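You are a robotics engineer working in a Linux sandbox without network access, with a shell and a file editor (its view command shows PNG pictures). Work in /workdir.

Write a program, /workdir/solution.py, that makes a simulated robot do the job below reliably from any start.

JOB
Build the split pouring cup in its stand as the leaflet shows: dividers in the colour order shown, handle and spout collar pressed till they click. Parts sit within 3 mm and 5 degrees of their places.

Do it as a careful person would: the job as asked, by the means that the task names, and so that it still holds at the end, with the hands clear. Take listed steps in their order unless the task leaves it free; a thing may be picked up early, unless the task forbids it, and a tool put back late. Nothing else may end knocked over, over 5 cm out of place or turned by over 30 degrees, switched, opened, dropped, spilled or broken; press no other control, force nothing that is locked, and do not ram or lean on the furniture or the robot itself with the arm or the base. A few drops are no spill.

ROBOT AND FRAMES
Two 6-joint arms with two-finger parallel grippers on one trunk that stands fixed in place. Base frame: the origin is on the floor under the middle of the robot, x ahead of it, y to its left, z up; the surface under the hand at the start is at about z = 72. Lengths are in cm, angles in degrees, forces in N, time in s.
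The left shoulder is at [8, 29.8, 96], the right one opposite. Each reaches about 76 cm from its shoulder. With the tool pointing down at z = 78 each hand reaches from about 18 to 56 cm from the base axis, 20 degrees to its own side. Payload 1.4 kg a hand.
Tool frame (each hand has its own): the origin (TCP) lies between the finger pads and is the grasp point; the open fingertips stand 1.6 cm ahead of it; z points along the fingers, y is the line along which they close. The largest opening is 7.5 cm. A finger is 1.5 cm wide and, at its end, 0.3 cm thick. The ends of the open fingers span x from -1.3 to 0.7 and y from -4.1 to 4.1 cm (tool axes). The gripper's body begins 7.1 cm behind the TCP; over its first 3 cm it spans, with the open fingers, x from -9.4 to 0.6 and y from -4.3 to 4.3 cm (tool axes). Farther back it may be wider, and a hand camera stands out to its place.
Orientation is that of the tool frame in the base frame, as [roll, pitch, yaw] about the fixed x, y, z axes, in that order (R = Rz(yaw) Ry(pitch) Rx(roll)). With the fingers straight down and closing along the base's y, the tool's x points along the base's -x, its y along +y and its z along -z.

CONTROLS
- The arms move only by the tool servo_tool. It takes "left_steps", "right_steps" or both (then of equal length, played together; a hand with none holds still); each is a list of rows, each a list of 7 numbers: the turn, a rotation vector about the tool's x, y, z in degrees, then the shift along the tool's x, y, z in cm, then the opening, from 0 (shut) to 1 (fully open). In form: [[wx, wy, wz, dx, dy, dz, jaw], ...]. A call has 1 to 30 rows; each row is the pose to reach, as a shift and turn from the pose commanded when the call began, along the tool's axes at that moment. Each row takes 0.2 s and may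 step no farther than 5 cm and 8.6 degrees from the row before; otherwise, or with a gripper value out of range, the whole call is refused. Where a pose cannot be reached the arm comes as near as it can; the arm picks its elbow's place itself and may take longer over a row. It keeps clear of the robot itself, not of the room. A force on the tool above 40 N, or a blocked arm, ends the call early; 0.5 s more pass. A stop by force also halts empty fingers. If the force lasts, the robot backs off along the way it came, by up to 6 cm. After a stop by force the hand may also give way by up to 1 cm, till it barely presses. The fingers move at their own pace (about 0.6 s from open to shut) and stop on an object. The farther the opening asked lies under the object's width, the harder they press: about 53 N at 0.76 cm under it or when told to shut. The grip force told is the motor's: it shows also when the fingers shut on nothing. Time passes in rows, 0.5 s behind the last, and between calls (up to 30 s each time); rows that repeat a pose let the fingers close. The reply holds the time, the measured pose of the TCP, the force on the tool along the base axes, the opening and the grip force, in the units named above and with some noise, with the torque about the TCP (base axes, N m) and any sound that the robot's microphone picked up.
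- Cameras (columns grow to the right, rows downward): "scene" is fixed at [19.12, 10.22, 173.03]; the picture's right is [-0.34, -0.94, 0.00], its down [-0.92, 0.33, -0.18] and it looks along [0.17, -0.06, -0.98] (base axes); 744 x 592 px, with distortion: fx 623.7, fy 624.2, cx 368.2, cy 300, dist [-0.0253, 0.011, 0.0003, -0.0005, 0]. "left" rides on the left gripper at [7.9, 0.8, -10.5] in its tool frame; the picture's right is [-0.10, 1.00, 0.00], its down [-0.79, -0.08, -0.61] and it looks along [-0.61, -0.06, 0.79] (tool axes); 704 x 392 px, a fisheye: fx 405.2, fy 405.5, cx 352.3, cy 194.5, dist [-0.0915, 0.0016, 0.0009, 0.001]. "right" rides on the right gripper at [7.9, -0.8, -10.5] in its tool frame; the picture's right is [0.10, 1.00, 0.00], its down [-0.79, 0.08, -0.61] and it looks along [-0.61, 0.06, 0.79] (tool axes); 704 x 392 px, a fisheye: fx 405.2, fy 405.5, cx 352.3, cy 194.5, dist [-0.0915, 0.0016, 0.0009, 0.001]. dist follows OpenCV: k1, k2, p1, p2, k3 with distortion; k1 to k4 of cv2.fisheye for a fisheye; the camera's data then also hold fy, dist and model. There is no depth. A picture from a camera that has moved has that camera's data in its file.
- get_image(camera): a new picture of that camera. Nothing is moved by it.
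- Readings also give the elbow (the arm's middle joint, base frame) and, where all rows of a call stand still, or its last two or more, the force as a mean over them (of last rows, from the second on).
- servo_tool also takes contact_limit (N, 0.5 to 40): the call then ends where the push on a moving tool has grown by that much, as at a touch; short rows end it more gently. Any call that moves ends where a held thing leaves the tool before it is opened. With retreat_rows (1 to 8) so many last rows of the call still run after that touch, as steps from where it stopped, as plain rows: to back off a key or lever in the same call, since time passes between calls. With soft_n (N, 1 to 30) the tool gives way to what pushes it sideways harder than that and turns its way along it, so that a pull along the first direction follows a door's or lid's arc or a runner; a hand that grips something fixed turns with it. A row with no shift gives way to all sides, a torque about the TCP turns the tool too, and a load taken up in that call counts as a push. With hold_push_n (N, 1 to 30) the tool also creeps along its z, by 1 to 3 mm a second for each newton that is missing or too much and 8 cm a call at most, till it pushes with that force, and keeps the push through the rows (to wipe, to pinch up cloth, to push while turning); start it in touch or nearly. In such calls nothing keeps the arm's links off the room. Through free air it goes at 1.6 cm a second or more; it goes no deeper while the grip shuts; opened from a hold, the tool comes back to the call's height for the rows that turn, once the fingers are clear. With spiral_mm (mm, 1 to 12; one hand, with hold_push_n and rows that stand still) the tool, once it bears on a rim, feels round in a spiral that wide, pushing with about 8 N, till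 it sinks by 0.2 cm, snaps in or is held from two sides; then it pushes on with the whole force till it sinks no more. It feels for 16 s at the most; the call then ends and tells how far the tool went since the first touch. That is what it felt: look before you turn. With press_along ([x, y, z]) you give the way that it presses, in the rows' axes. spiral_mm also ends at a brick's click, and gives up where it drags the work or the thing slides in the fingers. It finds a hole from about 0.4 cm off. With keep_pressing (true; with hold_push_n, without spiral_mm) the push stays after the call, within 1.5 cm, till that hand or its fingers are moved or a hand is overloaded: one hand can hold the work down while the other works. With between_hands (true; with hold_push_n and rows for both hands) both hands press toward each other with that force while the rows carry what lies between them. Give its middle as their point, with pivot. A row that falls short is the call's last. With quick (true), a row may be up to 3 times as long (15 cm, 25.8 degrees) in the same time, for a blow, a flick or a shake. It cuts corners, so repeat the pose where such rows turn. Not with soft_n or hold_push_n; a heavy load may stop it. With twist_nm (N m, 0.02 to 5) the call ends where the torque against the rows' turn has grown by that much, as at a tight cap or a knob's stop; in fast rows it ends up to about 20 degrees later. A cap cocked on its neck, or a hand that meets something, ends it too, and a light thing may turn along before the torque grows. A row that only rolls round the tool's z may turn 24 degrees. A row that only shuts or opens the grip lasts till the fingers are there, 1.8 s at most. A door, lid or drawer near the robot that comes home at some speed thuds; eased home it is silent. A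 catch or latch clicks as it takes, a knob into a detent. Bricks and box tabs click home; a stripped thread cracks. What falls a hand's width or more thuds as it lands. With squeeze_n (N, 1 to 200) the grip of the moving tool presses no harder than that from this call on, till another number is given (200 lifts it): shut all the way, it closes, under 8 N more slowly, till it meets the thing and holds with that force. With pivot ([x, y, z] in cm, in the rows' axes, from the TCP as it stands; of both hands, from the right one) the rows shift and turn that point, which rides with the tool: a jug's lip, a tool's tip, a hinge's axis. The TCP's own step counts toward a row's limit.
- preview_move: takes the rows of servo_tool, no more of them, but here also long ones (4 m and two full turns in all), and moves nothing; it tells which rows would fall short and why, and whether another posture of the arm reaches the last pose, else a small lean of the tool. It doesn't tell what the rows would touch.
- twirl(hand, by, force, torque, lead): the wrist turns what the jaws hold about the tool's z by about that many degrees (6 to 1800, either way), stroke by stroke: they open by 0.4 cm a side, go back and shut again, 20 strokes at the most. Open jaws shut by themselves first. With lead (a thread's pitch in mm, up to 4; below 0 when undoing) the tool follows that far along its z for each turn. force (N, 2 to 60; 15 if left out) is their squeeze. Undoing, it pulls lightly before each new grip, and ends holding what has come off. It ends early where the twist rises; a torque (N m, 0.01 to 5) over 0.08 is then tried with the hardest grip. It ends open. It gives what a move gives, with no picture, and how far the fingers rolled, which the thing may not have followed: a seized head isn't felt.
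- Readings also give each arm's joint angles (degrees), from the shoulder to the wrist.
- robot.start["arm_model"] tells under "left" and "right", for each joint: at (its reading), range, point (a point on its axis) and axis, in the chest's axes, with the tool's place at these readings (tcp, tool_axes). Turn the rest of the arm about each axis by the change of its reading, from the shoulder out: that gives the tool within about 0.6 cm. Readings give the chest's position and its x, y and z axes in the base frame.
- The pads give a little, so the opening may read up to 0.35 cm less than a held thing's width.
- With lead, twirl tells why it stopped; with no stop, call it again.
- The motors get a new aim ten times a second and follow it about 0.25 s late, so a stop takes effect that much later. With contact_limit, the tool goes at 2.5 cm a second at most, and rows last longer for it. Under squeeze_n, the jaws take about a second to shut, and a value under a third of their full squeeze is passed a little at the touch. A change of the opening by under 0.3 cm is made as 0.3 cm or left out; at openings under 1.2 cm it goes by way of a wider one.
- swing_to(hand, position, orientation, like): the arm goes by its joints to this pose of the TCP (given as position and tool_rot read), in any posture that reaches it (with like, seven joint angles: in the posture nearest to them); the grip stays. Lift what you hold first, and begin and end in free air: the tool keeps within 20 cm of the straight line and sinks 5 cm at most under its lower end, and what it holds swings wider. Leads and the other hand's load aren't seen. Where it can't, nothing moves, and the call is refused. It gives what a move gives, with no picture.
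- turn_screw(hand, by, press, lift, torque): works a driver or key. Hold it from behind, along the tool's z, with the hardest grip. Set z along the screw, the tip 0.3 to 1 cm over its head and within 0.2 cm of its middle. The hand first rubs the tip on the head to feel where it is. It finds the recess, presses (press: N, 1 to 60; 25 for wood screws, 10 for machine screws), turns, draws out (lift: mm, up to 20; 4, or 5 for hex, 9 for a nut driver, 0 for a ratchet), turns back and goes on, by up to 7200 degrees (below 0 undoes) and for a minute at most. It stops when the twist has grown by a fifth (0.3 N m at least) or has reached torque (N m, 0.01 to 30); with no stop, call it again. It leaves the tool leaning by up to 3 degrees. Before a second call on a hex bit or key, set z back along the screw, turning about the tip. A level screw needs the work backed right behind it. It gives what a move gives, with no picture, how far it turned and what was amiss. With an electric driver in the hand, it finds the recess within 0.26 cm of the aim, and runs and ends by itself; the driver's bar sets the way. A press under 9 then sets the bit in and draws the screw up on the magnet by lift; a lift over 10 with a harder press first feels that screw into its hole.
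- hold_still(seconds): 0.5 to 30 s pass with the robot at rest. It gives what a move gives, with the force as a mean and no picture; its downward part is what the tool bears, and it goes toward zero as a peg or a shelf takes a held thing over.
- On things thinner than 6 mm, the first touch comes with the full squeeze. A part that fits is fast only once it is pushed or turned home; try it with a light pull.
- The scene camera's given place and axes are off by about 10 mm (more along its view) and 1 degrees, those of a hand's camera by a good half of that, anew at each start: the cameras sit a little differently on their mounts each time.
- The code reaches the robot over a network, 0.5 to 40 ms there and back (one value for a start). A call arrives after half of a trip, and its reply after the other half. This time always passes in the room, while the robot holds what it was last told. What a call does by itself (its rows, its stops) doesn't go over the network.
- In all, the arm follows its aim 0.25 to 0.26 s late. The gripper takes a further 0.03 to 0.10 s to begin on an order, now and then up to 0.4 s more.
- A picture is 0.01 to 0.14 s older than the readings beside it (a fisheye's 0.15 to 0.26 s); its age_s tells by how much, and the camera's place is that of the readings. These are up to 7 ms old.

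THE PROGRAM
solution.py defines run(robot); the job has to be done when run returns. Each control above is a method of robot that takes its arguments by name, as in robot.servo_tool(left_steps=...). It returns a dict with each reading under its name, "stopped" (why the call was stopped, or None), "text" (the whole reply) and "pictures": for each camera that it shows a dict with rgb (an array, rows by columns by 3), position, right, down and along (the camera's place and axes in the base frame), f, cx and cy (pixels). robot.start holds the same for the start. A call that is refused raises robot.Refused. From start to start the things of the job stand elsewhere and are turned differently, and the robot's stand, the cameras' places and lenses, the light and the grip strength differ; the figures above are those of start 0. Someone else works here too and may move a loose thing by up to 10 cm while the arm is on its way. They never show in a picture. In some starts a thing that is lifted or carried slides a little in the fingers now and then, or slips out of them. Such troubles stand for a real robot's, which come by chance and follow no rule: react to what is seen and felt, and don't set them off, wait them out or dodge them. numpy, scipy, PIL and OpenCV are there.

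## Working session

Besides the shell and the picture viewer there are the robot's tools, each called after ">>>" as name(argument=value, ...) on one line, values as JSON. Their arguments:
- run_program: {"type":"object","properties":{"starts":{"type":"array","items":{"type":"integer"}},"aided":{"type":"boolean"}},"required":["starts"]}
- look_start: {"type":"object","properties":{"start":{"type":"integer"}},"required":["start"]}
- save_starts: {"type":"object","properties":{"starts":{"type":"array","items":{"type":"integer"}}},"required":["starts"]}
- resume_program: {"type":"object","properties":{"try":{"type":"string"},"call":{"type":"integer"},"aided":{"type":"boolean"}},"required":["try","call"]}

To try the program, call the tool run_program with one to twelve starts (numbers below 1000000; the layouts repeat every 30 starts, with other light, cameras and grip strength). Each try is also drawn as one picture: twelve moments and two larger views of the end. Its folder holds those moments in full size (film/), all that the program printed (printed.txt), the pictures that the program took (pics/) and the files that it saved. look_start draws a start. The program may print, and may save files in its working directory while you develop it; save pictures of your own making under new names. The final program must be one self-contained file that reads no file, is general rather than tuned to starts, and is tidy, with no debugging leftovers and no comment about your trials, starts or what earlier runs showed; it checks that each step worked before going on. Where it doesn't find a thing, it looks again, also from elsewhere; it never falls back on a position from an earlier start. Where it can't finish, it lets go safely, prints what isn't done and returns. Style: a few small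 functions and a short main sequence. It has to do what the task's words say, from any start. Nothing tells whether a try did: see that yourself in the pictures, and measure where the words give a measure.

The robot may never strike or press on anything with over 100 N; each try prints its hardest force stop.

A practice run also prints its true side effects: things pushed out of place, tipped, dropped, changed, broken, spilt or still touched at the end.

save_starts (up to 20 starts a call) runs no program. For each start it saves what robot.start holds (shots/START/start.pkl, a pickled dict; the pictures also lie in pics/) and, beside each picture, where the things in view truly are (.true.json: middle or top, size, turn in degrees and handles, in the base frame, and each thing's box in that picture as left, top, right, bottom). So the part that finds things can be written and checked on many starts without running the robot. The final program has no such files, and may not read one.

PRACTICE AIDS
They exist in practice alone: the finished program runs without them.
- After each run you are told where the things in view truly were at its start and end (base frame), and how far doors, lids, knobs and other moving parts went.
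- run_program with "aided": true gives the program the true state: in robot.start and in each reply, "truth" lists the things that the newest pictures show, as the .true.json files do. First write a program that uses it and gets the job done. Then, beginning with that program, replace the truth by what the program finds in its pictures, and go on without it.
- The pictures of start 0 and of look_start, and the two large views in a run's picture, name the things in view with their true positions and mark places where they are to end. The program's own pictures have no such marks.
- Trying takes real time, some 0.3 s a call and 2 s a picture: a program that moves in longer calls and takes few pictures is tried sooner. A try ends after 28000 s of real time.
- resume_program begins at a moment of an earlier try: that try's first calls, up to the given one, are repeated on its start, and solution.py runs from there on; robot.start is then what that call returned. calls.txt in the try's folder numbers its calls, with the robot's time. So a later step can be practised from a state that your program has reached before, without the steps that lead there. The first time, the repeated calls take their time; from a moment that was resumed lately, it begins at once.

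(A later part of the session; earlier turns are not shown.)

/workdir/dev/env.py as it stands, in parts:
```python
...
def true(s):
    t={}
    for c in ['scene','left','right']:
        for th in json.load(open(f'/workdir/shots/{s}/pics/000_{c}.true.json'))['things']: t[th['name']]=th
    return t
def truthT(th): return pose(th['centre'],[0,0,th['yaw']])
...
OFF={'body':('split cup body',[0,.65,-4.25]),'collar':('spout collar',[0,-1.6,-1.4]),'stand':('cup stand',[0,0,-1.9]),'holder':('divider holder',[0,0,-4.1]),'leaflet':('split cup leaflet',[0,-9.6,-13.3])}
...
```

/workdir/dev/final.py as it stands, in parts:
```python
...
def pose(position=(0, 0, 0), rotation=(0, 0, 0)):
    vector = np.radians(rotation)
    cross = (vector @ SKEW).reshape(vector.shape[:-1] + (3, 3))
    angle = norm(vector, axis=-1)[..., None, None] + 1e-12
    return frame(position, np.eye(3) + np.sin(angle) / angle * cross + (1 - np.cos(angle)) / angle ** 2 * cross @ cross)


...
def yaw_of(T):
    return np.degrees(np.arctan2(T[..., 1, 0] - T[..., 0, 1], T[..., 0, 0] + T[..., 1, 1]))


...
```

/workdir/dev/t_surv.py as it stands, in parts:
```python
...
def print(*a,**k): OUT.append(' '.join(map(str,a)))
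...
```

```bash
cd /workdir; cat src/g_*.py src/h_*.py
```

```text
# ---------------------------------------------------------------- grasps

class Grasp:
    """A grasp on a top edge: the tool's pose on the part, and its pose before the closing fingers swing the part in line."""

    def __init__(self, point, yaw, lean, depth, thickness, opening, swing=0, cost=0):
        T = turned(2, yaw) @ turned(1, 180 - lean)
        tips = apply(T, [(0.67, 0, 1.6), (-0.29, 0, 1.6)])
        T[:3, 3] = (0, 0, -depth - tips[:, 2].min()) - tips.mean(0) * (0.5, 0.5, 0)
        self.T, self.take = pose(point) @ T, pose(point, (0, 0, swing)) @ T
        self.thickness, self.opening = thickness, min(opening + abs(swing) / 20, OPENING)
        self.cost = cost + abs(lean - 10) / 8 + abs(swing) / 3


def grasps(points, yaw, depth, thickness, opening, swings=(0,), cost=0, leans=range(-36, 77, 4)):
    return [Grasp(point, yaw + flip, lean, depth, thickness, opening, swing, cost)
            for point, flip, lean, swing in itertools.product(points, (0, 180), leans, swings)]


STEEP = range(40, 77, 5)
COLLAR_ENDS = grasps([(x, 0.4, 2.3) for x in (-6.13, 6.13)], 90, 1.1, 0.23, 1.4)
COLLAR_FRONT = grasps([(x, -2.82, 2.3) for x in (-3, -1, 1, 3)], 0, 1.1, 0.23, 1.2, cost=1)
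COLLAR_WINGS = [grasp for side in (-1, 1) for grasp in grasps(
    [(3 * side, 5.05, 2.62)], -35 * side, 0.7, 0.25, 1.4, (0, -20, 20), 14, np.arange(44, 57, 1.5))]
GRASPS = {
    'body': grasps([(x, 0, 8.5) for x in (-5.87, 5.87)], 90, 2.3, 0.25, 1.7)
    + grasps([(x, y, 8.5) for x in (-5.87, 5.87) for y in (-0.8, 0.8)], 90, 1.3, 0.25, 1.6, (0, -15, 15), 2, STEEP)
    + grasps([(x, 0, 8.5) for x in (-3, 0, 3)], 0, 1.8, 5.4, OPENING, cost=1)
    + grasps([(x, 0, 8.5) for x in (-3.5, 3.5)], 0, 1.3, 5.4, OPENING, (-15, 15), 2, STEEP),
    'collar': COLLAR_ENDS + COLLAR_FRONT + COLLAR_WINGS,
    'handle': grasps([(0, -1.9, 3.5)], 90, 1.1, 1.6, 2.8) + grasps([(0, -2.3, 3.5)], 90, 1.1, 1.6, 2.8, cost=4),
    **dict.fromkeys(TINTS, grasps([(0, 0, 9.9)], 90, 1.8, 0.3, 1.4, leans=range(-36, 77, 2))
                    + grasps([(0, 0, 9.9)], 0, 1.4, 2.6, 3.8, cost=8, leans=range(-36, 77, 2))),
}
LIFTS = {'body': 4.5, 'collar': 4.5, 'handle': 4.5, **dict.fromkeys(TINTS, 4.5)}
BACK_OFF = 4.0


def approach(places, grips, lift):
    """Tool poses at the grasp, backed off from it, and with the part lifted."""
    tools = places @ grips
    return np.stack([tools, tools @ raised(-BACK_OFF), raised(lift) @ tools], -3)


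def room(bench, arm, name, place, grips, opening, lift):
    """For each grip, by how much the arm has room to take or leave the part at this place."""
    links = chain(arm.base, arm.solve(approach(place, grips, lift)).reshape(-1, 6))
    obstacles = bench.things(name) + FURNITURE + [(SHAPES[name], place)]
    obstacles += bench.other(arm).bulk() if bench.other(arm).held else []
    parts = [(HAND, links[-1]), (FOREARM_SHAPE, links[2]), (WRIST_SHAPE, links[3])]
    spare = np.minimum(clearance([(fingers(opening), links[-1])], obstacles, 1.0) - 0.1, clearance(parts, obstacles, 2.0) - 0.6)
    return spare.reshape(-1, 3).min(1)


def stages(bench, name):
    """Free places on the table, turned every way."""
    level = TABLE - SHAPES[name].corners[:, 2].min() * (name not in LEVELS)
    cells = pose([(x, y, level) for x in np.arange(30, 80, 2.5) for y in np.arange(-20, 50, 2.5)])
    places = (cells[:, None] @ turned(2, np.arange(0, 360, 15))).reshape(-1, 4, 4)
    corners = apply(inv(bench.ground) @ places, SHAPES[name].corners)[..., :2]
    places = places[((corners > GROUND[0]) & (corners < GROUND[1])).all((1, 2))]
    return places[clearance([(SHAPES[name], places)], bench.things(name), 3.0) > 2]


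def plan(bench, name, goal, lift):
    """The arm and the grasp to take the part with, and where to set it down on the way if it needs another grasp."""
    places = np.array([bench.place(name), goal, *(stages(bench, name) if name in LEVELS else [])])
    lifts = np.r_[LIFTS[name], lift, np.full(len(places) - 2, LIFTS[name])]
    choice = GRASPS[name]
    grips = [np.array([g.take for g in choice])] + [np.array([g.T for g in choice])] * len(places)
    openings = np.array([g.opening for g in choice])
    ease = np.array([[slack(arm.solve(approach(*stop))).min(1) for arm in bench.arms] for stop in zip(places, grips, lifts)])
    costs = np.where(ease > 2, (14 - ease).clip(0) / 2 + [g.cost / 2 + 5 for g in choice], np.inf)
    flat, checked = costs.reshape(len(places), -1), set()
    while True:
        togo = [np.where(np.arange(len(places)) == 1, 0, np.inf)]  # with at most 0, 1, 2, 3 more grasps
        for _ in range(3):
            togo.append(np.minimum(togo[-1], (flat + (flat + togo[-1][:, None])[1:].min(0)).min(1)))
        if togo[-1][0] == np.inf:
            raise Trouble(f'no grasp brings the {name} to its place')
        route = [(0, None)]
        while route[-1][0] != 1:
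            total = (flat[route[-1][0]] + flat + togo[-1 - len(route)][:, None])[1:]
            stop, option = np.unravel_index(total.argmin(), total.shape)
            route.append((stop + 1, option))
        unchecked = {stop for stop, _ in route} - checked
        if not unchecked:
            stop, option = route[1]
            return bench.arms[option // len(choice)], choice[option % len(choice)], places[stop] if stop > 1 else None
        checked |= unchecked
        for stop, side, opening in itertools.product(unchecked, (0, 1), set(openings)):
            some = np.flatnonzero((costs[stop, side] < np.inf) & (openings == opening))
            if len(some):
                spare = room(bench, bench.arms[side], name, places[stop], grips[stop][some], opening, lifts[stop])
                costs[stop, side, some] += np.where(spare > 0, 6 * (0.4 - spare).clip(0), np.inf)


def handiest(bench, arm, name, choice):
    """The best of these grasps to take hold of the part where it sits, or None."""
    place, grips = bench.place(name), np.array([grasp.T for grasp in choice])
    ease = slack(arm.solve(approach(place, grips, 0))).min(1)
    usable = (ease > 2) & (room(bench, arm, name, place, grips, choice[0].opening, 0) > 0)
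    costs = (14 - ease).clip(0) / 2 + [grasp.cost + abs(grasp.T[0, 3]) for grasp in choice]
    return choice[np.where(usable, costs, np.inf).argmin()] if usable.any() else None
# ---------------------------------------------------------------- handling

HOOK = [  # a corner of the collar: how far it stands out in x and y, how high; the collar's tilts about x and y
    (0.55, 0.55, 1.3, 6, 5), (0.55, 0.55, 0.2, 6, 5), (0.55, -0.35, 0.2, 6, 5), (0.55, -0.3, 0.25, 3, 5),
    (0.55, -0.1, 0.15, 0, 5), (-0.5, 0, 0.15, 0, 5), (-0.5, 0, 0.15, 0, 2.5), (-0.4, 0, 0.15, 0, 0), (0, 0, -0.3, 0, 0)]
NUDGES = (0, 0, 0), (0, 0, 0), (0.15, 0.04, 0), (-0.15, 0.04, 0)  # for the tries at a seat


def check_place(bench, name):
    """Looks whether a thing still stands where it stood, and finds it anew if not."""
    T = bench.place(name)
    if not any(bench.sight(bench.glance(SHAPES[name], T, (20, 45)), name, 0.5, 2) for _ in range(2)):
        find_again(bench, name)


def find_again(bench, name):
    T, shape = bench.place(name), bench.ensemble(name)
    size = shape.radius + 8
    bench.unseen = [(Shape([box(-size, size, -size, size, 0, shape.corners[:, 2].max())], step=20), T)]
    del bench.seats[name]
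    try:
        find(bench, name, [bench.glance(PATCH, T) for _ in range(2)], T[:3, 3], 16)
    finally:
        bench.seats.setdefault(name, (None, T))
        bench.unseen, bench.refound = [], name


def aim(bench, arm, name):
    """From just before the grasp, finds the part in the hand's own picture."""
    picture, (parent, seat) = bench.look(arm), bench.seats[name]
    least = 0.3 if bench.refound == bench.root(name) or name == 'collar' else 0.48
    if parent is None or name in LEVELS:
        return bench.sight(picture, name, 0.4, 2, least)
    found = bench.compare(picture, name, parent, seat, spread(0.12, (1, 2, 0.2) if name in TINTS else (2.5, 1.5, 1.5)), least)
    if found:
        bench.put(name, seat @ moved(found[0]), parent)
    return found


def reach_in(arm, T):
    """Brings the open fingers in to the pose T, a little at a time. Tells whether nothing stood in their way."""
    arm.settle(T @ raised(-BACK_OFF), 0.15)
    for stop in T @ raised(np.linspace(-BACK_OFF, 0, 5)[1:]):
        arm.coax(stop, pace=0.6)
        if norm((arm.tool - stop)[:3, 3]) > 0.75:
            return False
    return True


def seize(bench, arm, name, grasp):
    """Closes the fingers on the part."""
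    arm.grasp = grasp
    arm.set_jaw(grasp.opening)
    bench.make_room(arm, arm.solve(approach(bench.place(name), grasp.take, LIFTS[name])))
    bench.travel(arm, arm.solve(bench.place(name) @ grasp.take @ raised(-BACK_OFF)))
    if not aim(bench, arm, name):
        find_again(bench, bench.root(name))
        raise Trouble(f'the {name} was not where it had been')
    T = bench.place(name) @ grasp.take
    if reach_in(arm, T):
        arm.set_jaw(0, squeeze_n=20 if grasp.thickness > 2 else 200)
        if not arm.empty and arm.width < grasp.thickness + 0.3:
            arm.held, arm.grip, arm.origin = name, grasp.T, bench.seats[name]
            return
        arm.set_jaw(max(grasp.opening, min(arm.width + 0.8, OPENING)))
    arm.line(T @ raised(-BACK_OFF), 0.8, free=False)
    raise Trouble(f'the fingers did not get the {name}')


def pick(bench, arm, name, grasp):
    seize(bench, arm, name, grasp)
    del bench.seats[name]
    arm.line(raised(LIFTS[name]) @ arm.tool, free=False)
    bench.check_hold(arm)


def release(bench, arm, T, parent=None):
    """Lets go of the part, which is taken to stay at the pose T on its parent, and backs off."""
    bench.put(arm.held, T, parent)
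    arm.held = None
    arm.line(arm.tool, free=False)
    arm.set_jaw(arm.grasp.opening)
    arm.line(arm.tool @ raised(-BACK_OFF), free=False)


def set_down(bench, arm, place):
    """Stands the held part on the table."""
    bench.make_room(arm, arm.solve(approach(place, arm.grip, LIFTS[arm.held])))
    bench.travel(arm, arm.solve(raised(LIFTS[arm.held]) @ place @ arm.grip))
    bench.check_hold(arm)
    arm.settle(raised(1.2) @ place @ arm.grip, 0.2)
    arm.line(raised(-0.7) @ place @ arm.grip, 0.6, free=False)
    T = arm.tool @ inv(arm.grip)
    release(bench, arm, pose((*T[:2, 3], place[2, 3]), (0, 0, yaw_of(T))))


def miss(bench, arm, target, seat):
    """The twist by which the held part is off its seat."""
    return twist_of(inv(bench.place(target) @ seat) @ arm.tool @ inv(arm.grip))


def hook(arm, home, first):
    """Offsets from the collar's seat that hang a corner over the rim, then bring down its short side and its long one."""
    def offsets(corner):
        return np.array([pose(corner * (6 + x, 2.7 + y, 0) + (0, 0, z), (-roll * corner[1], pitch * corner[0], 0))
                         @ pose(-corner * (6, 2.7, 0)) for x, y, z, roll, pitch in HOOK])

    ways = [offsets(np.array((-1 if arm.grip[0, 3] > 0 else 1, side, 0))) for side in (first, -first)]
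    return max(ways, key=lambda way: min(slack(arm.solve(home @ way @ arm.grip)).min(), 4))


def insert(bench, arm, target, seat):
    """Lines the held part up over its seat, as the other hand sees it, and lowers it in."""
    def goal(height, back=0.0):
        return bench.place(target) @ pose((0, -back * (arm.held in ('body', 'handle')), 0)) @ raised(height) @ seat @ arm.grip

    entry = ENTRIES[arm.held]
    bench.make_room(arm, arm.solve(goal(np.array([0, entry / 2, entry]))))
    bench.travel(arm, arm.solve(goal(entry + 3.5, 1.2)))
    for attempt in range(4):
        arm.settle(goal(entry + 0.8 + (arm.held == 'collar'), 1.2), 0.2, inv(arm.grip)[:3, 3])
        bench.check_hold(arm)
        busy = arm.bulk(arm.solve(goal(0)))
        bench.observe(arm, target, busy, 2)
        print('  seen', miss(bench, arm, target, seat))
        if arm.held == 'collar':
            way = hook(arm, bench.place(target) @ seat, 1 if attempt % 2 else -1)
        else:
            arm.settle(goal(entry + 0.5, 0.24), 0.07, inv(arm.grip)[:3, 3])
            bench.observe(arm, target, busy, 0)
            print('  seen', miss(bench, arm, target, seat))
            way = raised(np.r_[entry + 0.3, entry - 0.4, np.linspace(entry - 1.2, -0.3, 2 + int(entry / 1.7))])
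        home = bench.place(target) @ seat @ pose(NUDGES[attempt])
        arm.settle(home @ way[0] @ arm.grip, 0.07, inv(arm.grip)[:3, 3])
        for offset in way[1:]:
            arm.coax(home @ offset @ arm.grip, inv(arm.grip)[:3, 3])
            print('  down', twist_of(offset), miss(bench, arm, target, seat))
            if miss(bench, arm, target, seat)[2] > max(offset[2, 3], 0) + (0.55 if arm.held == 'collar' else 0.8):
                break
        if miss(bench, arm, target, seat)[2] < 0.45:
            return
        arm.line(raised(0.8) @ arm.tool, 0.6, free=False)
        arm.line(goal(entry + 1.2), free=False)
    raise Trouble(f'the {arm.held} does not go into the {target}')


def press(arms, way, points):
    """The hands press at these points, harder and harder, until it clicks or their fingers begin to give."""
    stances = [(arm, arm.joints, arm.width, arm.bearing(arm.joints, way, point)) for arm, point in zip(arms, points)]
    force, done = 0, any(arm.clicked for arm in arms)
    while not done and force < 36 / len(arms):
        force += 3 / len(arms)
        for arm, joints, width, newton in stances:
            done |= bool(arm.follow(arm.joints[None], free=False, extra=force * newton + 0.1 * (joints - arm.joints)))
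            done |= arm.clicked or arm.width > width + 0.05
            print('  press', arm.side, force, twist_of(inv(arm.forward(joints)) @ arm.tool), arm.width, arm.clicked)
    for share, (arm, joints, _, newton) in itertools.product((0.6, 0.3, 0), stances):
        arm.follow(joints[None], free=False, extra=share * force * newton)
    return any(arm.clicked for arm in arms)


def click_handle(bench, arm):
    """Presses along a line from the fingers into the foot of the body, which would tip over otherwise."""
    place, grip = bench.place('body'), apply(HANDLE_SEAT @ arm.grip, (0, 0, 0.8))
    return press([arm], place[:3, :3] @ ((0, -1.6, 0) - grip) / grip[2], [apply(place, grip + (0, 0.6, 0))])


def click_collar(bench, arm):
    """Presses through the collar's middle. If one end is too weak a hold, the other hand takes the far end or the front."""
    place, down, helper = bench.place('body') @ COLLAR_SEAT, np.array((0, 0, -1)), bench.other(arm)
    if press([arm], down, [place[:3, 3]]):
        return True
    bench.put('collar', COLLAR_SEAT, 'body')
    grasp = handiest(bench, helper, 'collar', [g for g in COLLAR_ENDS if g.T[0, 3] * arm.grip[0, 3] < 0])
    if grasp is None:
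        release(bench, arm, COLLAR_SEAT, 'body')
        grasp = handiest(bench, helper, 'collar', COLLAR_FRONT)
    if grasp is None:
        return False
    seize(bench, helper, 'collar', grasp)
    hands = [hand for hand in bench.arms if hand.held]
    return press(hands, down, [apply(place, hand.grip[:3, 3] * 0.8 * (len(hands) > 1)) for hand in hands])


def seated(bench, eye, name, target, seat):
    """Looks whether the part sits in its place, and notes where it sits if not."""
    for count in (1, 2):
        found = bench.measure(eye, name, target, seat, spread(0.3, 2), count)
        print('  result', name, twist_of(inv(seat) @ found))
        if (abs(twist_of(inv(seat) @ found)) < (0.45, 0.7, 0.45, 5, 5, 5)).all():
            return True
    bench.put(name, found, target)
    return False


def assemble(bench, arm, target, seat):
    """Fits the held part to its seat and lets go. Tells whether it is home."""
    name = arm.held
    insert(bench, arm, target, seat)
    click = {'handle': click_handle, 'collar': click_collar}.get(name)
    clicked = click and click(bench, arm)
    for hand in bench.arms:
        if hand.held:
            release(bench, hand, seat, target)
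    return clicked if click else seated(bench, bench.other(arm), name, target, seat)


def fetch(bench, name, goal):
    """Picks the part up. Gives the arm that holds it, or None if it was set down again for another grasp."""
    check_place(bench, bench.root(name))
    arm, grasp, stage = plan(bench, name, goal, ENTRIES[name] + 3.5)
    print('plan', name, arm.side, twist_of(grasp.take), stage is not None and twist_of(stage))
    pick(bench, arm, name, grasp)
    return arm if stage is None else set_down(bench, arm, stage)


def put_aside(bench, arm):
    """Stands the held part on the nearest free place that the arm reaches."""
    places = stages(bench, arm.held)
    places = places[slack(arm.solve(approach(places, arm.grip, LIFTS[arm.held]))).min(1) > 4]
    for place in places[np.argsort(norm(twist_of(inv(arm.tool) @ places @ arm.grip) / np.repeat((1, 6), 3), axis=1))]:
        if room(bench, arm, arm.held, place, arm.grip[None], arm.grasp.opening, LIFTS[arm.held])[0] > 0.2:
            return set_down(bench, arm, place)
    raise Trouble(f'there is no place to set the {arm.held} down')


def find_dropped(bench, arm, target, seat):
    """Looks for a part that has slipped out: in a seat under the hand, else on the table."""
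    name, T, arm.held = arm.held, arm.tool @ inv(arm.grip), None
    bench.put(name, T)
    arm.set_jaw(arm.grasp.opening)
    arm.line(arm.tool @ raised(-BACK_OFF), free=False)
    for parent, place in ((target, seat), arm.origin):
        if parent and norm((bench.place(parent) @ place - T)[:2, 3]) < 2:
            with contextlib.suppress(Trouble):
                bench.put(name, place, parent)
                return bench.put(name, bench.measure(arm, name, parent, place, spread(0.4, 3), 2), parent)
    if name not in LEVELS:
        raise Failure(f'the {name} has fallen where the fingers cannot take it')
    bench.put(name, pose((*T[:2, 3], TABLE)))
    find_again(bench, name)


def recover(bench, target, seat):
    """After a mishap: finds a part that has slipped out, leaves one that is in its seat, or makes sure of the target."""
    for arm in bench.arms:
        if arm.held and (arm.held in bench.seats or arm.clicked):
            release(bench, arm, seat, target)
        elif arm.held and arm.empty:
            find_dropped(bench, arm, target, seat)
        elif arm.held:
            arm.line(raised(2) @ arm.tool, free=False)
            check_place(bench, bench.root(target))
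            if arm.held in LEVELS:
                put_aside(bench, arm)


def install(bench, name, target, seat):
    """Brings a part to its seat, by way of the table if it needs another grasp."""
    for arm in bench.arms:
        arm.clicked = False
    for _ in range(14):
        try:
            holding = [arm for arm in bench.arms if arm.held]
            arm = holding[0] if holding else fetch(bench, name, bench.place(target) @ seat)
            if arm and assemble(bench, arm, target, seat):
                return
        except Trouble as trouble:
            print('TROUBLE', trouble)
            with contextlib.suppress(Trouble):
                recover(bench, target, seat)
            if any(arm.clicked for arm in bench.arms):
                return
    raise Failure(f'the {name} could not be brought to its place')


def withdraw(bench):
    """Sets down whatever is still held and takes the hands away."""
    for arm in sorted(bench.arms, key=lambda arm: not arm.held):
        with contextlib.suppress(Trouble):
            if arm.held:
                put_aside(bench, arm)
            bench.travel(arm, REST)


def run(robot):
    bench, fitted = Bench(robot), []
    try:
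        dividers = [(colour, 'body', groove) for colour, groove in zip(survey(bench), GROOVES)]
        for name, target, seat in [('body', 'stand', BODY_SEAT), *dividers,
                                   ('handle', 'body', HANDLE_SEAT), ('collar', 'body', COLLAR_SEAT)]:
            install(bench, name, target, seat)
            fitted.append(name)
    except (Trouble, Failure, robot.Refused) as trouble:
        print(f'Not fitted: {", ".join(name for name in ENTRIES if name not in fitted)} ({trouble}).')
    withdraw(bench)
```

```bash
cd /workdir; cat dev/album.py dev/t_surv.py dev/env.py; ls dev; ls runs | tail -40
```

```text
exec(open('/workdir/dev/env.py').read())
import re
def cam(d): return frame(d['position'],Rotation.from_matrix(np.array([d['right'],d['down'],d['along']]).T).as_matrix())
_s=load(0); NOM={h:inv(frame(_s[h+'_position'],Rotation.from_euler('xyz',_s[h+'_tool_rot'],degrees=True).as_matrix()))@cam(_s['pictures'][h]) for h in('left','right')}
def album(run,extra=0):
    D='/workdir/runs/'+run; b=Bench.__new__(Bench); b.arms=[]; b.seats={};b.tracks={};b.history=[];b.furniture=list(FURNITURE);b.unseen=[];b.refound=None;b.random=np.random.default_rng(0)
    for side in ('left','right'):
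        a=Arm.__new__(Arm); a.side=side; a.base=np.array([6,30 if side=='left' else -30,96]); a.offsets=np.zeros(6); a.held=None; a.width=1.; a.reading=REST*1.; b.arms.append(a)
    P=[]
    for k,f in enumerate([f for f in sorted(glob.glob(D+'/pics/*.png')) if 'scene' not in f][:8+extra]):
        d=json.load(open(f[:-3]+'json')); d['rgb']=cv2.imread(f)[...,::-1]; a=b.arms['right' in f.split('/')[-1]]
        a.reading=inverse(a.base,cam(d)@inv(NOM[a.side])); p=Picture(d,a); p.tag=f.split('/')[-1][:-4]
        if k<2: a.mount=a.find_mount(Picture(d,a))
        p.blockers=[(fingers(7.5 if k<2 else 1.),inv(a.mount)),(PALM,inv(a.mount))]; p.around=b.other(a).bulk() if k>1 else []; P.append(p)
        if k==1:
            for a in b.arms: a.reading=REST*1.
    s=int(run.split('start')[1])%30; t=true(s); W={n:truthT(t[k])@pose(o) for n,(k,o) in OFF.items() if k in t}
    for l in open(D+'/log.txt'):
        m=re.match(r'found (\w+) \[(.*)\]',l)
        if m and m.group(1) not in W and run!='053_start172': W[m.group(1)]=moved(np.array(m.group(2).split(),float))
    if run=='053_start172' and 'leaflet' not in W: W['leaflet']=pose((65.9,-13.5,72),(0,0,-130))
    return b,P[2:8]+P[:2],P[8:],W
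RUNS=[d.split('/')[-1] for d in sorted(glob.glob('/workdir/runs/04[67]_*')+glob.glob('/workdir/runs/053_*'))]
exec(open('/workdir/dev/album.py').read())
import builtins
OUT=[]
def print(*a,**k): OUT.append(' '.join(map(str,a)))
_f=find
def find(b,n,album,*a):
    k=len(OUT); _f(b,n,album,*a); e=twist_of(inv(W[n])@b.place(n)) if n in W else np.zeros(6)
    RES.append('%s %d %s%s'%(n[:4],len(OUT)-k,OUT[-1].split(' ',3)[3].split('] ')[1],' WRONG %s'%e if norm(e[:2])>3 or abs(e[5])>6 else ''))
sel=RUNS[int(sys.argv[1])::2] if sys.argv[1] in '01' else sys.argv[1:]
for run in sel:
    b,P,X,W=album(run,4); RES=[]; OUT.clear(); Q=P[:6]+X
    for a,p in zip(b.arms,P[6:]): a.picture=p; a.swing=a.set_jaw=lambda *a:0
    def nxt(*a,**k):
        if not Q: raise Trouble('out of pictures')
        return Q.pop(0)
    b.peer=b.glance=nxt
    try: r=survey(b)
    except Trouble as t: r=t
    builtins.print(run,*RES,'extra',len(X)-len(Q),'ok' if r==list(ORDER) else r,sep=' | ',flush=True)
    if r!=list(ORDER) or len(sel)<4: builtins.print(*OUT,sep='\n')
import sys,glob,pickle,json,time,os
for _f in sorted(glob.glob('/workdir/src/*.py')): exec(compile(open(_f).read(),_f,'exec'))
np.set_printoptions(precision=2,suppress=True,linewidth=170)
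def load(s): return pickle.load(open(f'/workdir/shots/{s}/start.pkl','rb'))
def true(s):
    t={}
    for c in ['scene','left','right']:
        for th in json.load(open(f'/workdir/shots/{s}/pics/000_{c}.true.json'))['things']: t[th['name']]=th
    return t
def truthT(th): return pose(th['centre'],[0,0,th['yaw']])
def zoom(p,bx,k,gam=1):
    x0,y0,x1,y1=bx; M=np.array([[k,0,-k*x0],[0,k,-k*y0]],float)
    im=cv2.warpAffine(np.uint8(p.rgb[...,::-1]),M,(int((x1-x0)*k),int((y1-y0)*k)),flags=cv2.INTER_CUBIC)
    return np.ascontiguousarray((255*(im/255.)**gam).astype(np.uint8))
def overlay(p,items,size=(630,480),bx=None,gam=.7,dots=True,text=None,grid=False,m=12):
    if bx is None:
        uv=np.vstack([p.project(apply(T,sh.points)) for sh,T in items]); bx=np.r_[np.clip(uv.min(0)-m,0,p.size-30),np.clip(uv.max(0)+m,30,p.size)]
    bx=np.array(bx,float); k=min(size[0]/(bx[2]-bx[0]),size[1]/(bx[3]-bx[1])); im=zoom(p,bx,k,gam)
    for j,(sh,T) in enumerate(items):
        i=p.visible(sh,T,items[:j]+items[j+1:])
        if len(i)<1 or not dots: continue
        uv,n=p.outline(sh,T,i); off,w=p.edges(uv,n,2,p.likeness(sh.tint),p.sides(sh,T,i)); g=(w*np.exp(-.5*(off/.8)**2)).max(1)
        for a,nn,ww in zip(uv,n,g):
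            a=(a-bx[:2])*k; tt=nn[::-1]*[1,-1]; col=(0,255,0) if ww>.25 else (0,0,255)
            cv2.line(im,tuple(np.round((a-tt*2)*16).astype(int)),tuple(np.round((a+tt*2)*16).astype(int)),col,1,cv2.LINE_AA,4)
    if grid:
        for x in range(int(bx[0]//20+1)*20,int(bx[2]),20): cv2.line(im,(int((x-bx[0])*k),0),(int((x-bx[0])*k),6),(0,255,255),1); cv2.putText(im,str(x),(int((x-bx[0])*k)-12,18),0,.4,(0,255,255),1)
        for y in range(int(bx[1]//20+1)*20,int(bx[3]),20): cv2.line(im,(0,int((y-bx[1])*k)),(6,int((y-bx[1])*k)),(0,255,255),1); cv2.putText(im,str(y),(8,int((y-bx[1])*k)+4),0,.4,(0,255,255),1)
    if text: cv2.putText(im,text,(3,im.shape[0]-5),0,.5,(0,255,255),1)
    return im
def tile(ims,out='/workdir/v/a.png',cols=3):
    h=max(i.shape[0] for i in ims);w=max(i.shape[1] for i in ims)
    ims=[cv2.copyMakeBorder(i,0,h-i.shape[0]+2,0,w-i.shape[1]+2,0) for i in ims]
    while len(ims)%cols: ims.append(ims[0]*0)
    cv2.imwrite(out,np.vstack([np.hstack(ims[i:i+cols]) for i in range(0,len(ims),cols)]))
def bundle(make,par,free,views,tint=None,reaches=(6,5,4,3,3,2,2),sd=.25,step=.3,verbose=True,pcov=None):
    """views: list of [picture,T] or [picture,T,blockers]; fits the free dimensions and every pose"""
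    par=dict(par)
    for R in reaches:
        sh=Shape(make(**par),tint,step); dP=[]
        def attach(sh):
            S=sh.solids; out=[]
            A=np.array([s[a] for s in S for a in range(len(s)) for b in range(a)]);B=np.array([s[b] for s in S for a in range(len(s)) for b in range(a)])
            L=norm(B-A,axis=1)+1e-9; D=(B-A)/L[:,None]; t=((sh.points[:,None]-A)*D).sum(2); d=norm(sh.points[:,None]-A-t[...,None]*D,axis=2)+(t<0)+(t>L)+(1-abs(sh.ways@D.T))
            j=d.argmin(1); return j,(t[np.arange(len(j)),j]/L[j])[:,None]
        j,t=attach(sh)
        for f in free:
            S=make(**{**par,f:par[f]+.01}); A=np.array([s[a] for s in S for a in range(len(s)) for b in range(a)]);B=np.array([s[b] for s in S for a in range(len(s)) for b in range(a)])
            dP.append(A[j]+(B[j]-A[j])*t-sh.points)
        nv=len(views); rows=[];O=[];W=[]
        for k,v in enumerate(views):
            p,T=v[:2]; bl=v[2] if len(v)>2 else (); i=p.visible(sh,T,bl); uv,n=p.outline(sh,T,i); Jp,off,w=linearise(p,sh,T,bl,R)
            Jm=np.zeros((len(Jp),len(free)+6*nv)); Jm[:,len(free)+6*k:][:,:6]=Jp
            if len(i)>=4:
                for a,d in enumerate(dP): Jm[:,a]=((p.project(apply(T,sh.points[i]+d[i]))-uv)*n).sum(1)/.01
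            rows.append(Jm);O.append(off);W.append(w)
        Jm=np.vstack(rows);off=np.vstack(O);w=np.vstack(W); x=np.zeros(Jm.shape[1]); P=np.diag([1/sd**2]*len(free)+[3,3,3,.5,.5,.5]*nv)
        b0=np.zeros(len(x))
        for k,(m,c) in (pcov or {}).items():
            o=len(free)+6*k; P[o:o+6,o:o+6]=inv(c); b0[o:o+6]=inv(c)@twist_of(inv(views[k][1])@m)
        for wd in np.array([.5,.45,.4,.35,.3,.3,.3,.3])*R+.1:
            pull=w*np.exp(-.5*((off-(Jm@x)[:,None])/wd)**2); sh_=pull/(pull.sum(1,keepdims=True)+.3)/wd**2
            H=Jm.T@(Jm*sh_.sum(1)[:,None])+P; x=np.linalg.solve(H,Jm.T@(sh_*off).sum(1)+b0)
        for a,f in enumerate(free): par[f]+=x[a]
        for k,v in enumerate(views): v[1]=v[1]@moved(x[len(free)+6*k:][:6])
    s=np.sqrt(np.diag(inv(H)))
    if verbose: print(' '.join('%s=%.2f(%.2f)'%(f,par[f],s[j]) for j,f in enumerate(free)),'score',pull.max(1).mean().round(3))
    return par
OFF={'body':('split cup body',[0,.65,-4.25]),'collar':('spout collar',[0,-1.6,-1.4]),'stand':('cup stand',[0,0,-1.9]),'holder':('divider holder',[0,0,-4.1]),'leaflet':('split cup leaflet',[0,-9.6,-13.3])}
def offline(s):
    t=true(s); b=Bench.__new__(Bench); b.arms=[]; b.seats={};b.tracks={};b.history=[];b.furniture=list(FURNITURE);b.unseen=[];b.refound=None;b.random=np.random.default_rng(0)
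    for side in ('left','right'):
        a=Arm.__new__(Arm); a.side=side; a.base=np.array([6,30 if side=='left' else -30,96]); a.offsets=np.zeros(6); a.held=None; a.width=1.; a.reading=REST*1.; a.mount=MOUNTS[side]; b.arms.append(a)
        a.picture=Picture(load(s)['pictures'][side],a); a.picture.blockers=[(fingers(1.),inv(a.mount)),(PALM,inv(a.mount))]
    for n,(k,o) in OFF.items():
        if k in t: b.put(n,truthT(t[k])@pose(o))
    if 'stand' not in b.seats: b.put('stand',pose((65.5,12,72.2),(0,0,-90)))
    if 'leaflet' not in b.seats: b.put('leaflet',b.place('stand')@pose((0,9,0)))
    for c,T in zip(('teal','blue','red','yellow','purple','handle'),SLOTS+[POST]): b.put(c,T,'holder')
    mark_out(b); return b
ORDER=('blue','yellow','purple','teal','red')
__pycache__
album.py
build.py
cam.py
crop.py
ed.py
env.py
final.py
fit.py
kin.py
lib0.py
logs.py
m_body.py
m_body2.py
m_c.py
m_collar.py
m_d.py
m_err.py
m_fing.py
m_fing2.py
m_gauge.py
m_gauge2.py
m_h.py
m_h2.py
m_hold.py
m_k.py
m_leaf.py
m_leaf2.py
m_stand.py
mf.py
mont.py
old.py
pics.py
s_insert.py
sheet.py
show.py
sim.py
surv.py
t1.py
t2.py
t3.py
t4.py
t5.py
t_f2.py
t_find.py
t_flip.py
t_fric.py
t_g.py
t_hplan.py
t_ik.py
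t_moves.py
t_plan.py
t_plan2.py
t_plan3.py
t_press.py
t_rep.py
t_route.py
t_s2.py
t_search.py
t_surv.py
t_tab.py
t_trace.py
t_two.py
t_why.py
t_why2.py
t_why3.py
tab.py
v_c.py
v_d.py
v_h.py
v_s.py
v_s2.py
x_fric.py
x_hook.py
039_start118
040_start82
041_start82
042_start82
043_start82
044_start82
045_start82
046_start120
046_start122
046_start124
046_start126
046_start127
046_start133
046_start134
046_start135
047_start136
047_start137
047_start138
047_start139
047_start140
047_start141
047_start143
047_start144
047_start147
047_start149
048_start141
049_start141
050_start141
051_start137
052_start137
053_start138
053_start141
053_start143
053_start147
053_start159
053_start160
053_start161
053_start172
053_start173
053_start178
```

```bash
cd /workdir; export OMP_NUM_THREADS=1; cat dev/pics.py; cat runs/053_start172/log.txt | cut -c1-220 | head -70; python dev/pics.py 053_start172 0 16 a
```

```text
import sys,glob,cv2,numpy as np
d=sys.argv[1]; fs=[f for f in sorted(glob.glob('/workdir/runs/%s/pics/*.png'%d)) if 'scene' not in f][int(sys.argv[2]):int(sys.argv[3])]; ims=[]
for f in fs:
    im=cv2.resize(cv2.imread(f),None,fx=.75,fy=.75,interpolation=cv2.INTER_AREA); cv2.putText(im,f.split('/')[-1][:-4],(3,15),0,.5,(0,255,255),1); ims.append(im)
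while len(ims)%3: ims.append(ims[0]*0)
cv2.imwrite('/workdir/v/%s.png'%(sys.argv[4] if len(sys.argv)>4 else 'a'),np.vstack([np.hstack(ims[i:i+3]) for i in range(0,len(ims),3)]))
holder 0 8 [[-62.0, -57.0], [-64.0, -63.0]] None
holder 1 8 [[-62.0, -57.0], [-64.0, -63.0], [469.0, 118.0], [107.0, -3.0]] 1
holder 2 8 [[-62.0, -57.0], [-64.0, -63.0], [469.0, 118.0], [107.0, -3.0], [494.0, 149.0]] 1
holder 3 8 [[-62.0, -57.0], [-64.0, -63.0], [469.0, 118.0], [107.0, -3.0], [494.0, 149.0], [22.0, -0.0]] 1
holder 4 8 [[-62.0, -57.0], [-64.0, -63.0], [469.0, 118.0], [107.0, -3.0], [494.0, 149.0], [22.0, -0.0], [186.0, 54.0]] 2
found holder [  40.04    2.66   71.81   -0.     -0.   -124.91]
holder 0 0.4 [0. 0. 0. 0. 0.] 0.0
holder 1 0.43 [0.43 1.   0.98 0.79 1.  ] 1.2172391712665558
leaflet 0 8 [[35.0, -81.0], [-36.0, -99.0], [60.0, -39.0]] 1
leaflet 1 8 [[35.0, -81.0], [-36.0, -99.0], [60.0, -39.0], [129.0, -107.0], [-19.0, -84.0], [24.0, -147.0]] 1
leaflet 2 8 [[35.0, -81.0], [-36.0, -99.0], [60.0, -39.0], [129.0, -107.0], [-19.0, -84.0], [24.0, -147.0], [262.0, -119.0], [297.0, -200.0], [254.0, -91.0]] 1
leaflet 3 8 [[35.0, -81.0], [-36.0, -99.0], [60.0, -39.0], [129.0, -107.0], [-19.0, -84.0], [24.0, -147.0], [262.0, -119.0], [297.0, -200.0], [254.0, -91.0], [-76.0, -134.0], [-108.0, -143.0], [-144.0, -54.0]] 1
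leaflet 4 8 [[35.0, -81.0], [-36.0, -99.0], [60.0, -39.0], [129.0, -107.0], [-19.0, -84.0], [24.0, -147.0], [262.0, -119.0], [297.0, -200.0], [254.0, -91.0], [-76.0, -134.0], [-108.0, -143.0], [-144.0, -54.0], [284.0, -2
leaflet 5 8 [[35.0, -81.0], [-36.0, -99.0], [60.0, -39.0], [129.0, -107.0], [-19.0, -84.0], [24.0, -147.0], [262.0, -119.0], [297.0, -200.0], [254.0, -91.0], [-76.0, -134.0], [-108.0, -143.0], [-144.0, -54.0], [284.0, -2
found leaflet [  83.69    6.59   71.05   -0.     -0.   -153.91]
collar 0 8 [[441.0, 49.0]] 1
collar 1 8 [[441.0, 49.0]] 2
found collar [ 58.1   16.12  71.66   0.     0.   120.69]
body 0 8 [[388.0, 333.0], [-101.0, -86.0]] 1
body 1 8 [[388.0, 333.0], [-101.0, -86.0], [-116.0, -96.0]] 2
found body [68.28  5.76 71.41  0.    0.   19.54]
stand 0 8 [[2.0, -0.0], [-48.0, -52.0]] None
stand 1 8 [[2.0, -0.0], [-48.0, -52.0], [844.0, 292.0], [19.0, 8.0]] 1
stand 2 8 [[2.0, -0.0], [-48.0, -52.0], [844.0, 292.0], [19.0, 8.0]] 1
stand 3 8 [[2.0, -0.0], [-48.0, -52.0], [844.0, 292.0], [19.0, 8.0], [74.0, 38.0], [49.0, 19.0]] 1
stand 4 8 [[2.0, -0.0], [-48.0, -52.0], [844.0, 292.0], [19.0, 8.0], [74.0, 38.0], [49.0, 19.0]] 1
stand 5 8 [[2.0, -0.0], [-48.0, -52.0], [844.0, 292.0], [19.0, 8.0], [74.0, 38.0], [49.0, 19.0], [-4.0, -24.0]] 2
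found stand [  55.37   -7.94   71.89   -0.     -0.   -135.17]
leaflet 0 0.19 [0. 0. 0. 0. 0.] 0.0
leaflet 1 0.2 [0. 0. 0. 0. 0.] 0.0
leaflet 2 0.1 [0. 0. 0. 0. 0.] 0.0
leaflet 3 0.2 [0. 0. 0. 0. 0.] 0.0
leaflet 4 0.13 [0. 0. 0. 0. 0.] 0.0
leaflet 5 0.76 [0.02 0.01 0.03 0.08 0.08] 9.094458073377609e-05
leaflet 6 0.0 [0.02 0.01 0.03 0.08 0.08] 9.094458073377609e-05
leaflet 7 0.0 [0.02 0.01 0.03 0.08 0.08] 9.094458073377609e-05
leaflet 8 0.18 [0.02 0.01 0.03 0.08 0.08] 9.094458073377609e-05
leaflet 9 0.25 [0.02 0.01 0.03 0.08 0.08] 9.094458073377609e-05
leaflet 10 0.16 [0.02 0.01 0.03 0.08 0.08] 9.094458073377609e-05
leaflet 11 0.19 [0.02 0.01 0.03 0.08 0.08] 9.094458073377609e-05
leaflet 12 0.18 [0.02 0.01 0.03 0.08 0.08] 9.094458073377609e-05
leaflet 13 0.13 [0.02 0.01 0.03 0.08 0.08] 9.094458073377609e-05
Not fitted: body, handle, collar, teal, blue, red, yellow, purple (the colours of the leaflet cannot be made out).
total 748 s, 37 calls
```

View /workdir/v/a.png

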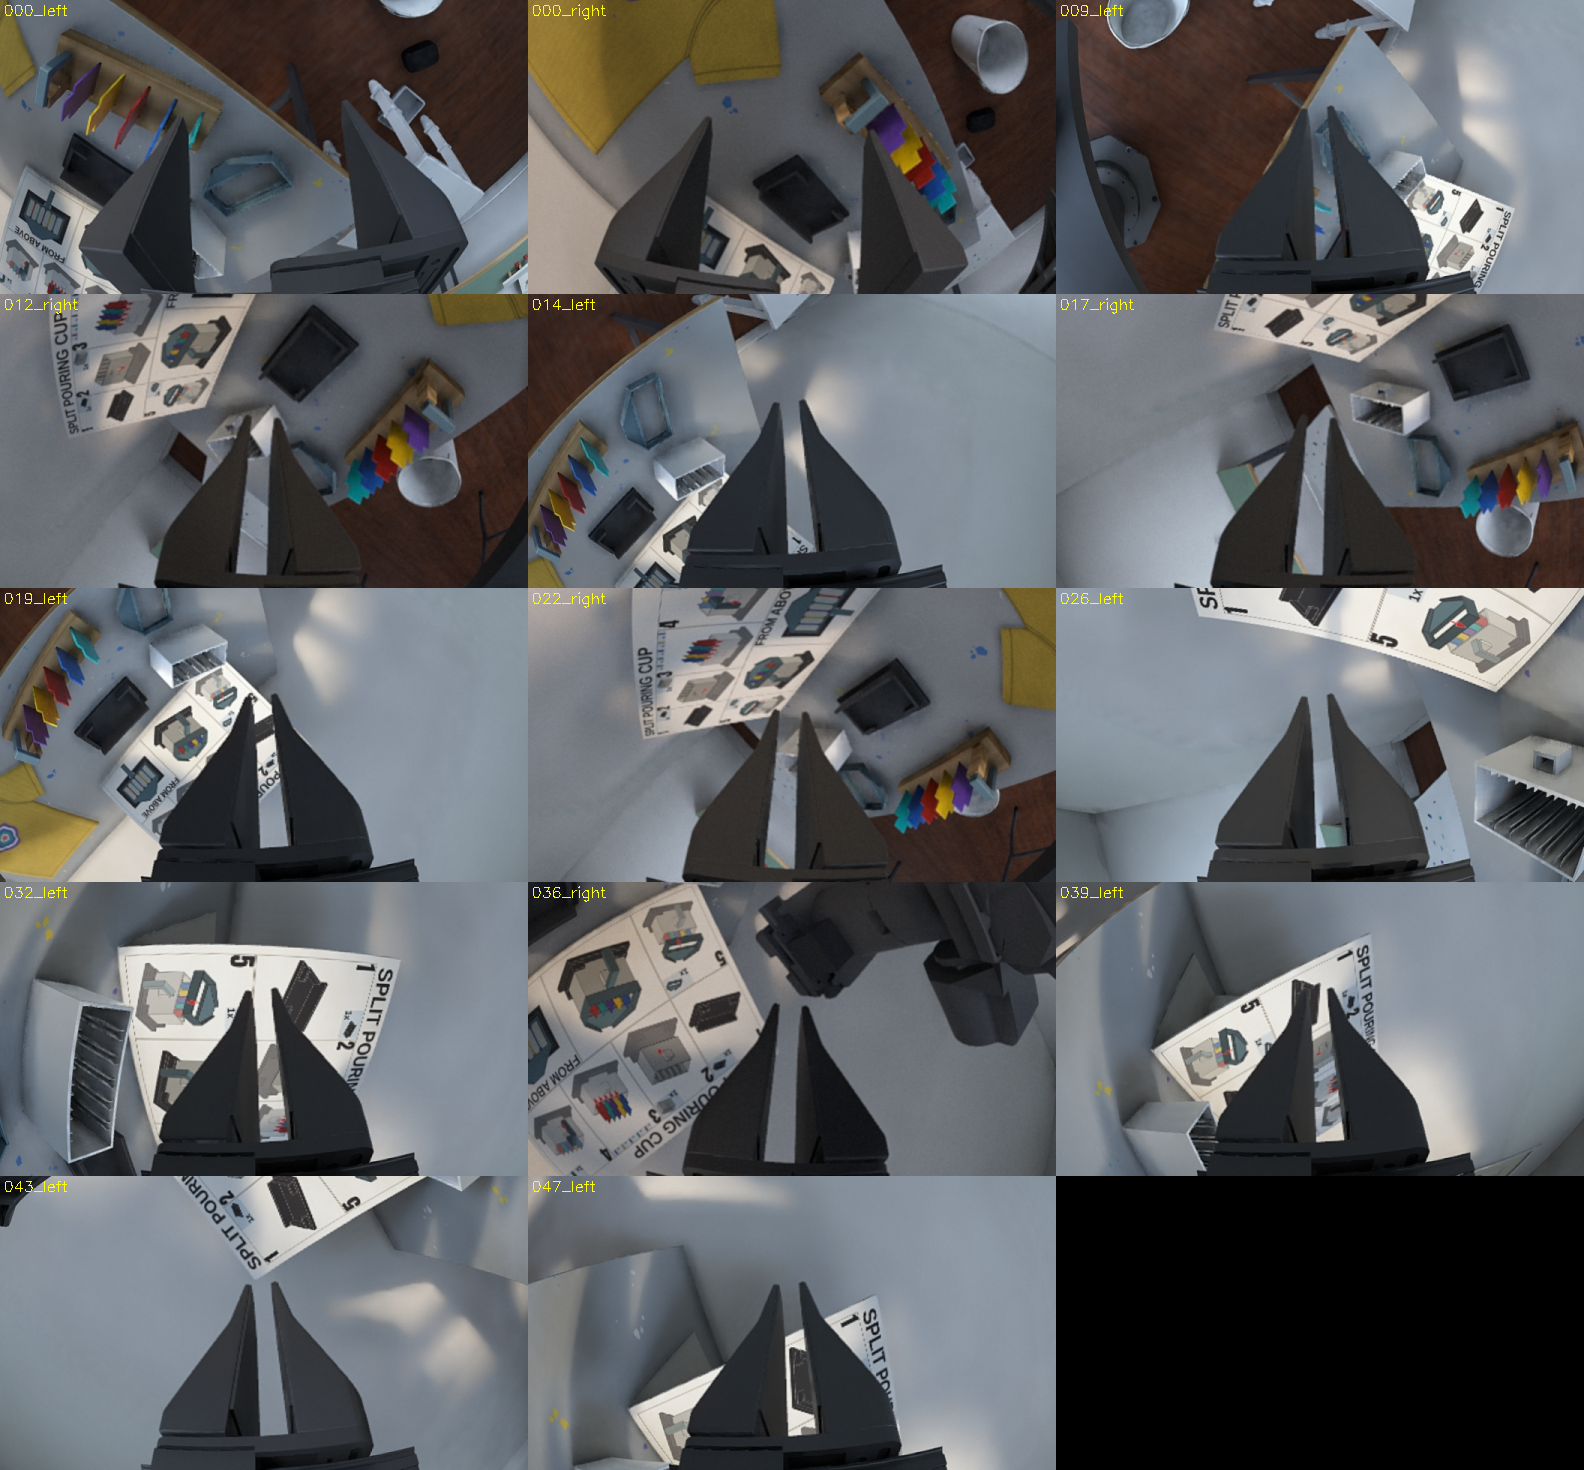

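>>> save_starts(starts=[172,173,133])

```text
shots/172: start.pkl, pics/000_scene.true.json, pics/000_right.true.json, pics/000_left.true.json
shots/173: start.pkl, pics/000_scene.true.json, pics/000_right.true.json, pics/000_left.true.json
shots/133: start.pkl, pics/000_scene.true.json, pics/000_right.true.json, pics/000_left.true.json
```

```bash
cd /workdir; export OMP_NUM_THREADS=1; cat > /tmp/a.py <<'E'
exec(open('/workdir/dev/env.py').read())
for s in list(range(30))+[172,173,133]:
    t=true(s); W={n:truthT(t[k])@pose(o) for n,(k,o) in OFF.items() if k in t}
    f=lambda T:'(%5.1f %5.1f %6.1f)'%(T[0,3],T[1,3],yaw_of(T))
    r=lambda a,b: f(inv(W[a])@W[b]) if a in W and b in W else ' '*20
    print('%3d'%s,'holder',f(W['holder']) if 'holder' in W else ' '*20,'leaf/holder',r('holder','leaflet'),'stand/holder',r('holder','stand'),'leaf/stand',r('stand','leaflet'))
E
python /tmp/a.py
```

```text
  0 holder ( 38.4  14.5 -135.0) leaf/holder ( 11.5  30.1    5.0) stand/holder (  8.4  18.6   -0.0) leaf/stand (  3.1  11.5    5.0)
  1 holder ( 41.0  13.9 -138.0) leaf/holder                      stand/holder ( -1.1  16.3    3.0) leaf/stand                     
  2 holder ( 40.2  12.3 -134.0) leaf/holder                      stand/holder ( -6.6  15.9   -1.0) leaf/stand                     
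  3 holder ( 41.1   2.9 -134.0) leaf/holder (  6.6  23.3    1.0) stand/holder (  2.4  13.4   -1.0) leaf/stand (  4.1  10.0    2.0)
  4 holder ( 45.9   4.3 -143.0) leaf/holder                      stand/holder ( -5.0  10.5    8.0) leaf/stand                     
  5 holder ( 41.3   1.7 -141.0) leaf/holder ( -1.4  28.1   -1.0) stand/holder (  4.6  18.0    6.0) leaf/stand ( -4.9  10.6   -7.0)
  6 holder ( 48.5   6.5 -133.0) leaf/holder ( -5.9  21.1   -3.0) stand/holder ( -4.8  11.0   -2.0) leaf/stand ( -1.4  10.1   -1.0)
  7 holder ( 36.2   4.6 -144.0) leaf/holder (-17.7  28.0    9.0) stand/holder ( -7.9  17.1    9.0) leaf/stand ( -8.0  12.2   -0.0)
  8 holder ( 39.9   3.4 -159.0) leaf/holder                      stand/holder ( -4.5  14.0   24.0) leaf/stand                     
  9 holder ( 45.9   5.1 -124.0) leaf/holder                      stand/holder (  5.2  15.9  -11.0) leaf/stand                     
 10 holder ( 47.1   1.0  -90.0) leaf/holder                      stand/holder ( -8.0  18.4    0.0) leaf/stand                     
 11 holder ( 43.3  -2.4 -126.0) leaf/holder                      stand/holder ( -7.1  19.5   -9.0) leaf/stand                     
 12 holder ( 47.3  11.0  -84.0) leaf/holder                      stand/holder                      leaf/stand                     
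 13 holder ( 41.8   1.4 -139.0) leaf/holder                      stand/holder ( -4.3  11.7    4.0) leaf/stand                     
 14 holder ( 38.9   2.3 -147.0) leaf/holder (-17.2  19.9   12.0) stand/holder ( -7.8  13.3   12.0) leaf/stand ( -7.8   8.4   -0.0)
 15 holder ( 39.6   9.8 -126.0) leaf/holder                      stand/holder (  3.2  14.0   -9.0) leaf/stand                     
 16 holder ( 40.5  10.7 -142.0) leaf/holder                      stand/holder ( -4.6  14.0    7.0) leaf/stand                     
 17 holder ( 41.9  10.7 -141.0) leaf/holder                      stand/holder ( -8.7  17.6    6.0) leaf/stand                     
 18 holder ( 38.6   2.1 -151.0) leaf/holder ( -8.9  21.2   17.0) stand/holder ( -9.1  12.7   16.0) leaf/stand (  2.5   8.1    1.0)
 19 holder ( 40.8   7.4 -129.0) leaf/holder ( -2.1  22.5   -2.0) stand/holder ( -3.7  12.3   -6.0) leaf/stand (  0.5  10.3    4.0)
 20 holder ( 46.4   8.3 -138.0) leaf/holder                      stand/holder ( -1.0  13.5    3.0) leaf/stand                     
 21 holder ( 42.8   2.9 -135.0) leaf/holder                      stand/holder (  3.3  17.3   -0.0) leaf/stand                     
 22 holder ( 41.3   2.2 -124.0) leaf/holder                      stand/holder (  0.2  18.1  -11.0) leaf/stand                     
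 23 holder ( 37.3  12.9 -126.0) leaf/holder                      stand/holder ( -5.5  19.3   -9.0) leaf/stand                     
 24 holder ( 39.2   6.8 -139.0) leaf/holder                      stand/holder ( -7.7  17.0    4.0) leaf/stand                     
 25 holder ( 37.6   7.5 -116.0) leaf/holder                      stand/holder (  2.6  14.1  -19.0) leaf/stand                     
 26 holder ( 33.2   8.5 -144.0) leaf/holder ( -3.8  27.4   10.0) stand/holder ( -7.3  17.0    9.0) leaf/stand (  5.0   9.7    1.0)
 27 holder ( 38.3   4.5 -143.0) leaf/holder                      stand/holder ( -6.0  15.9    8.0) leaf/stand                     
 28 holder ( 46.1  -1.2 -128.0) leaf/holder ( -1.2  21.2   -7.0) stand/holder ( -0.8  12.2   -7.0) leaf/stand ( -1.5   8.9   -0.0)
 29 holder ( 43.0   2.5 -131.0) leaf/holder                      stand/holder ( -1.0  12.0   -4.0) leaf/stand                     
172 holder ( 41.3   2.2 -124.0) leaf/holder                      stand/holder (  0.2  18.1  -11.0) leaf/stand                     
173 holder ( 37.3  12.9 -126.0) leaf/holder                      stand/holder ( -5.5  19.3   -9.0) leaf/stand                     
133 holder ( 41.8   1.4 -139.0) leaf/holder                      stand/holder ( -4.3  11.7    4.0) leaf/stand                     
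```

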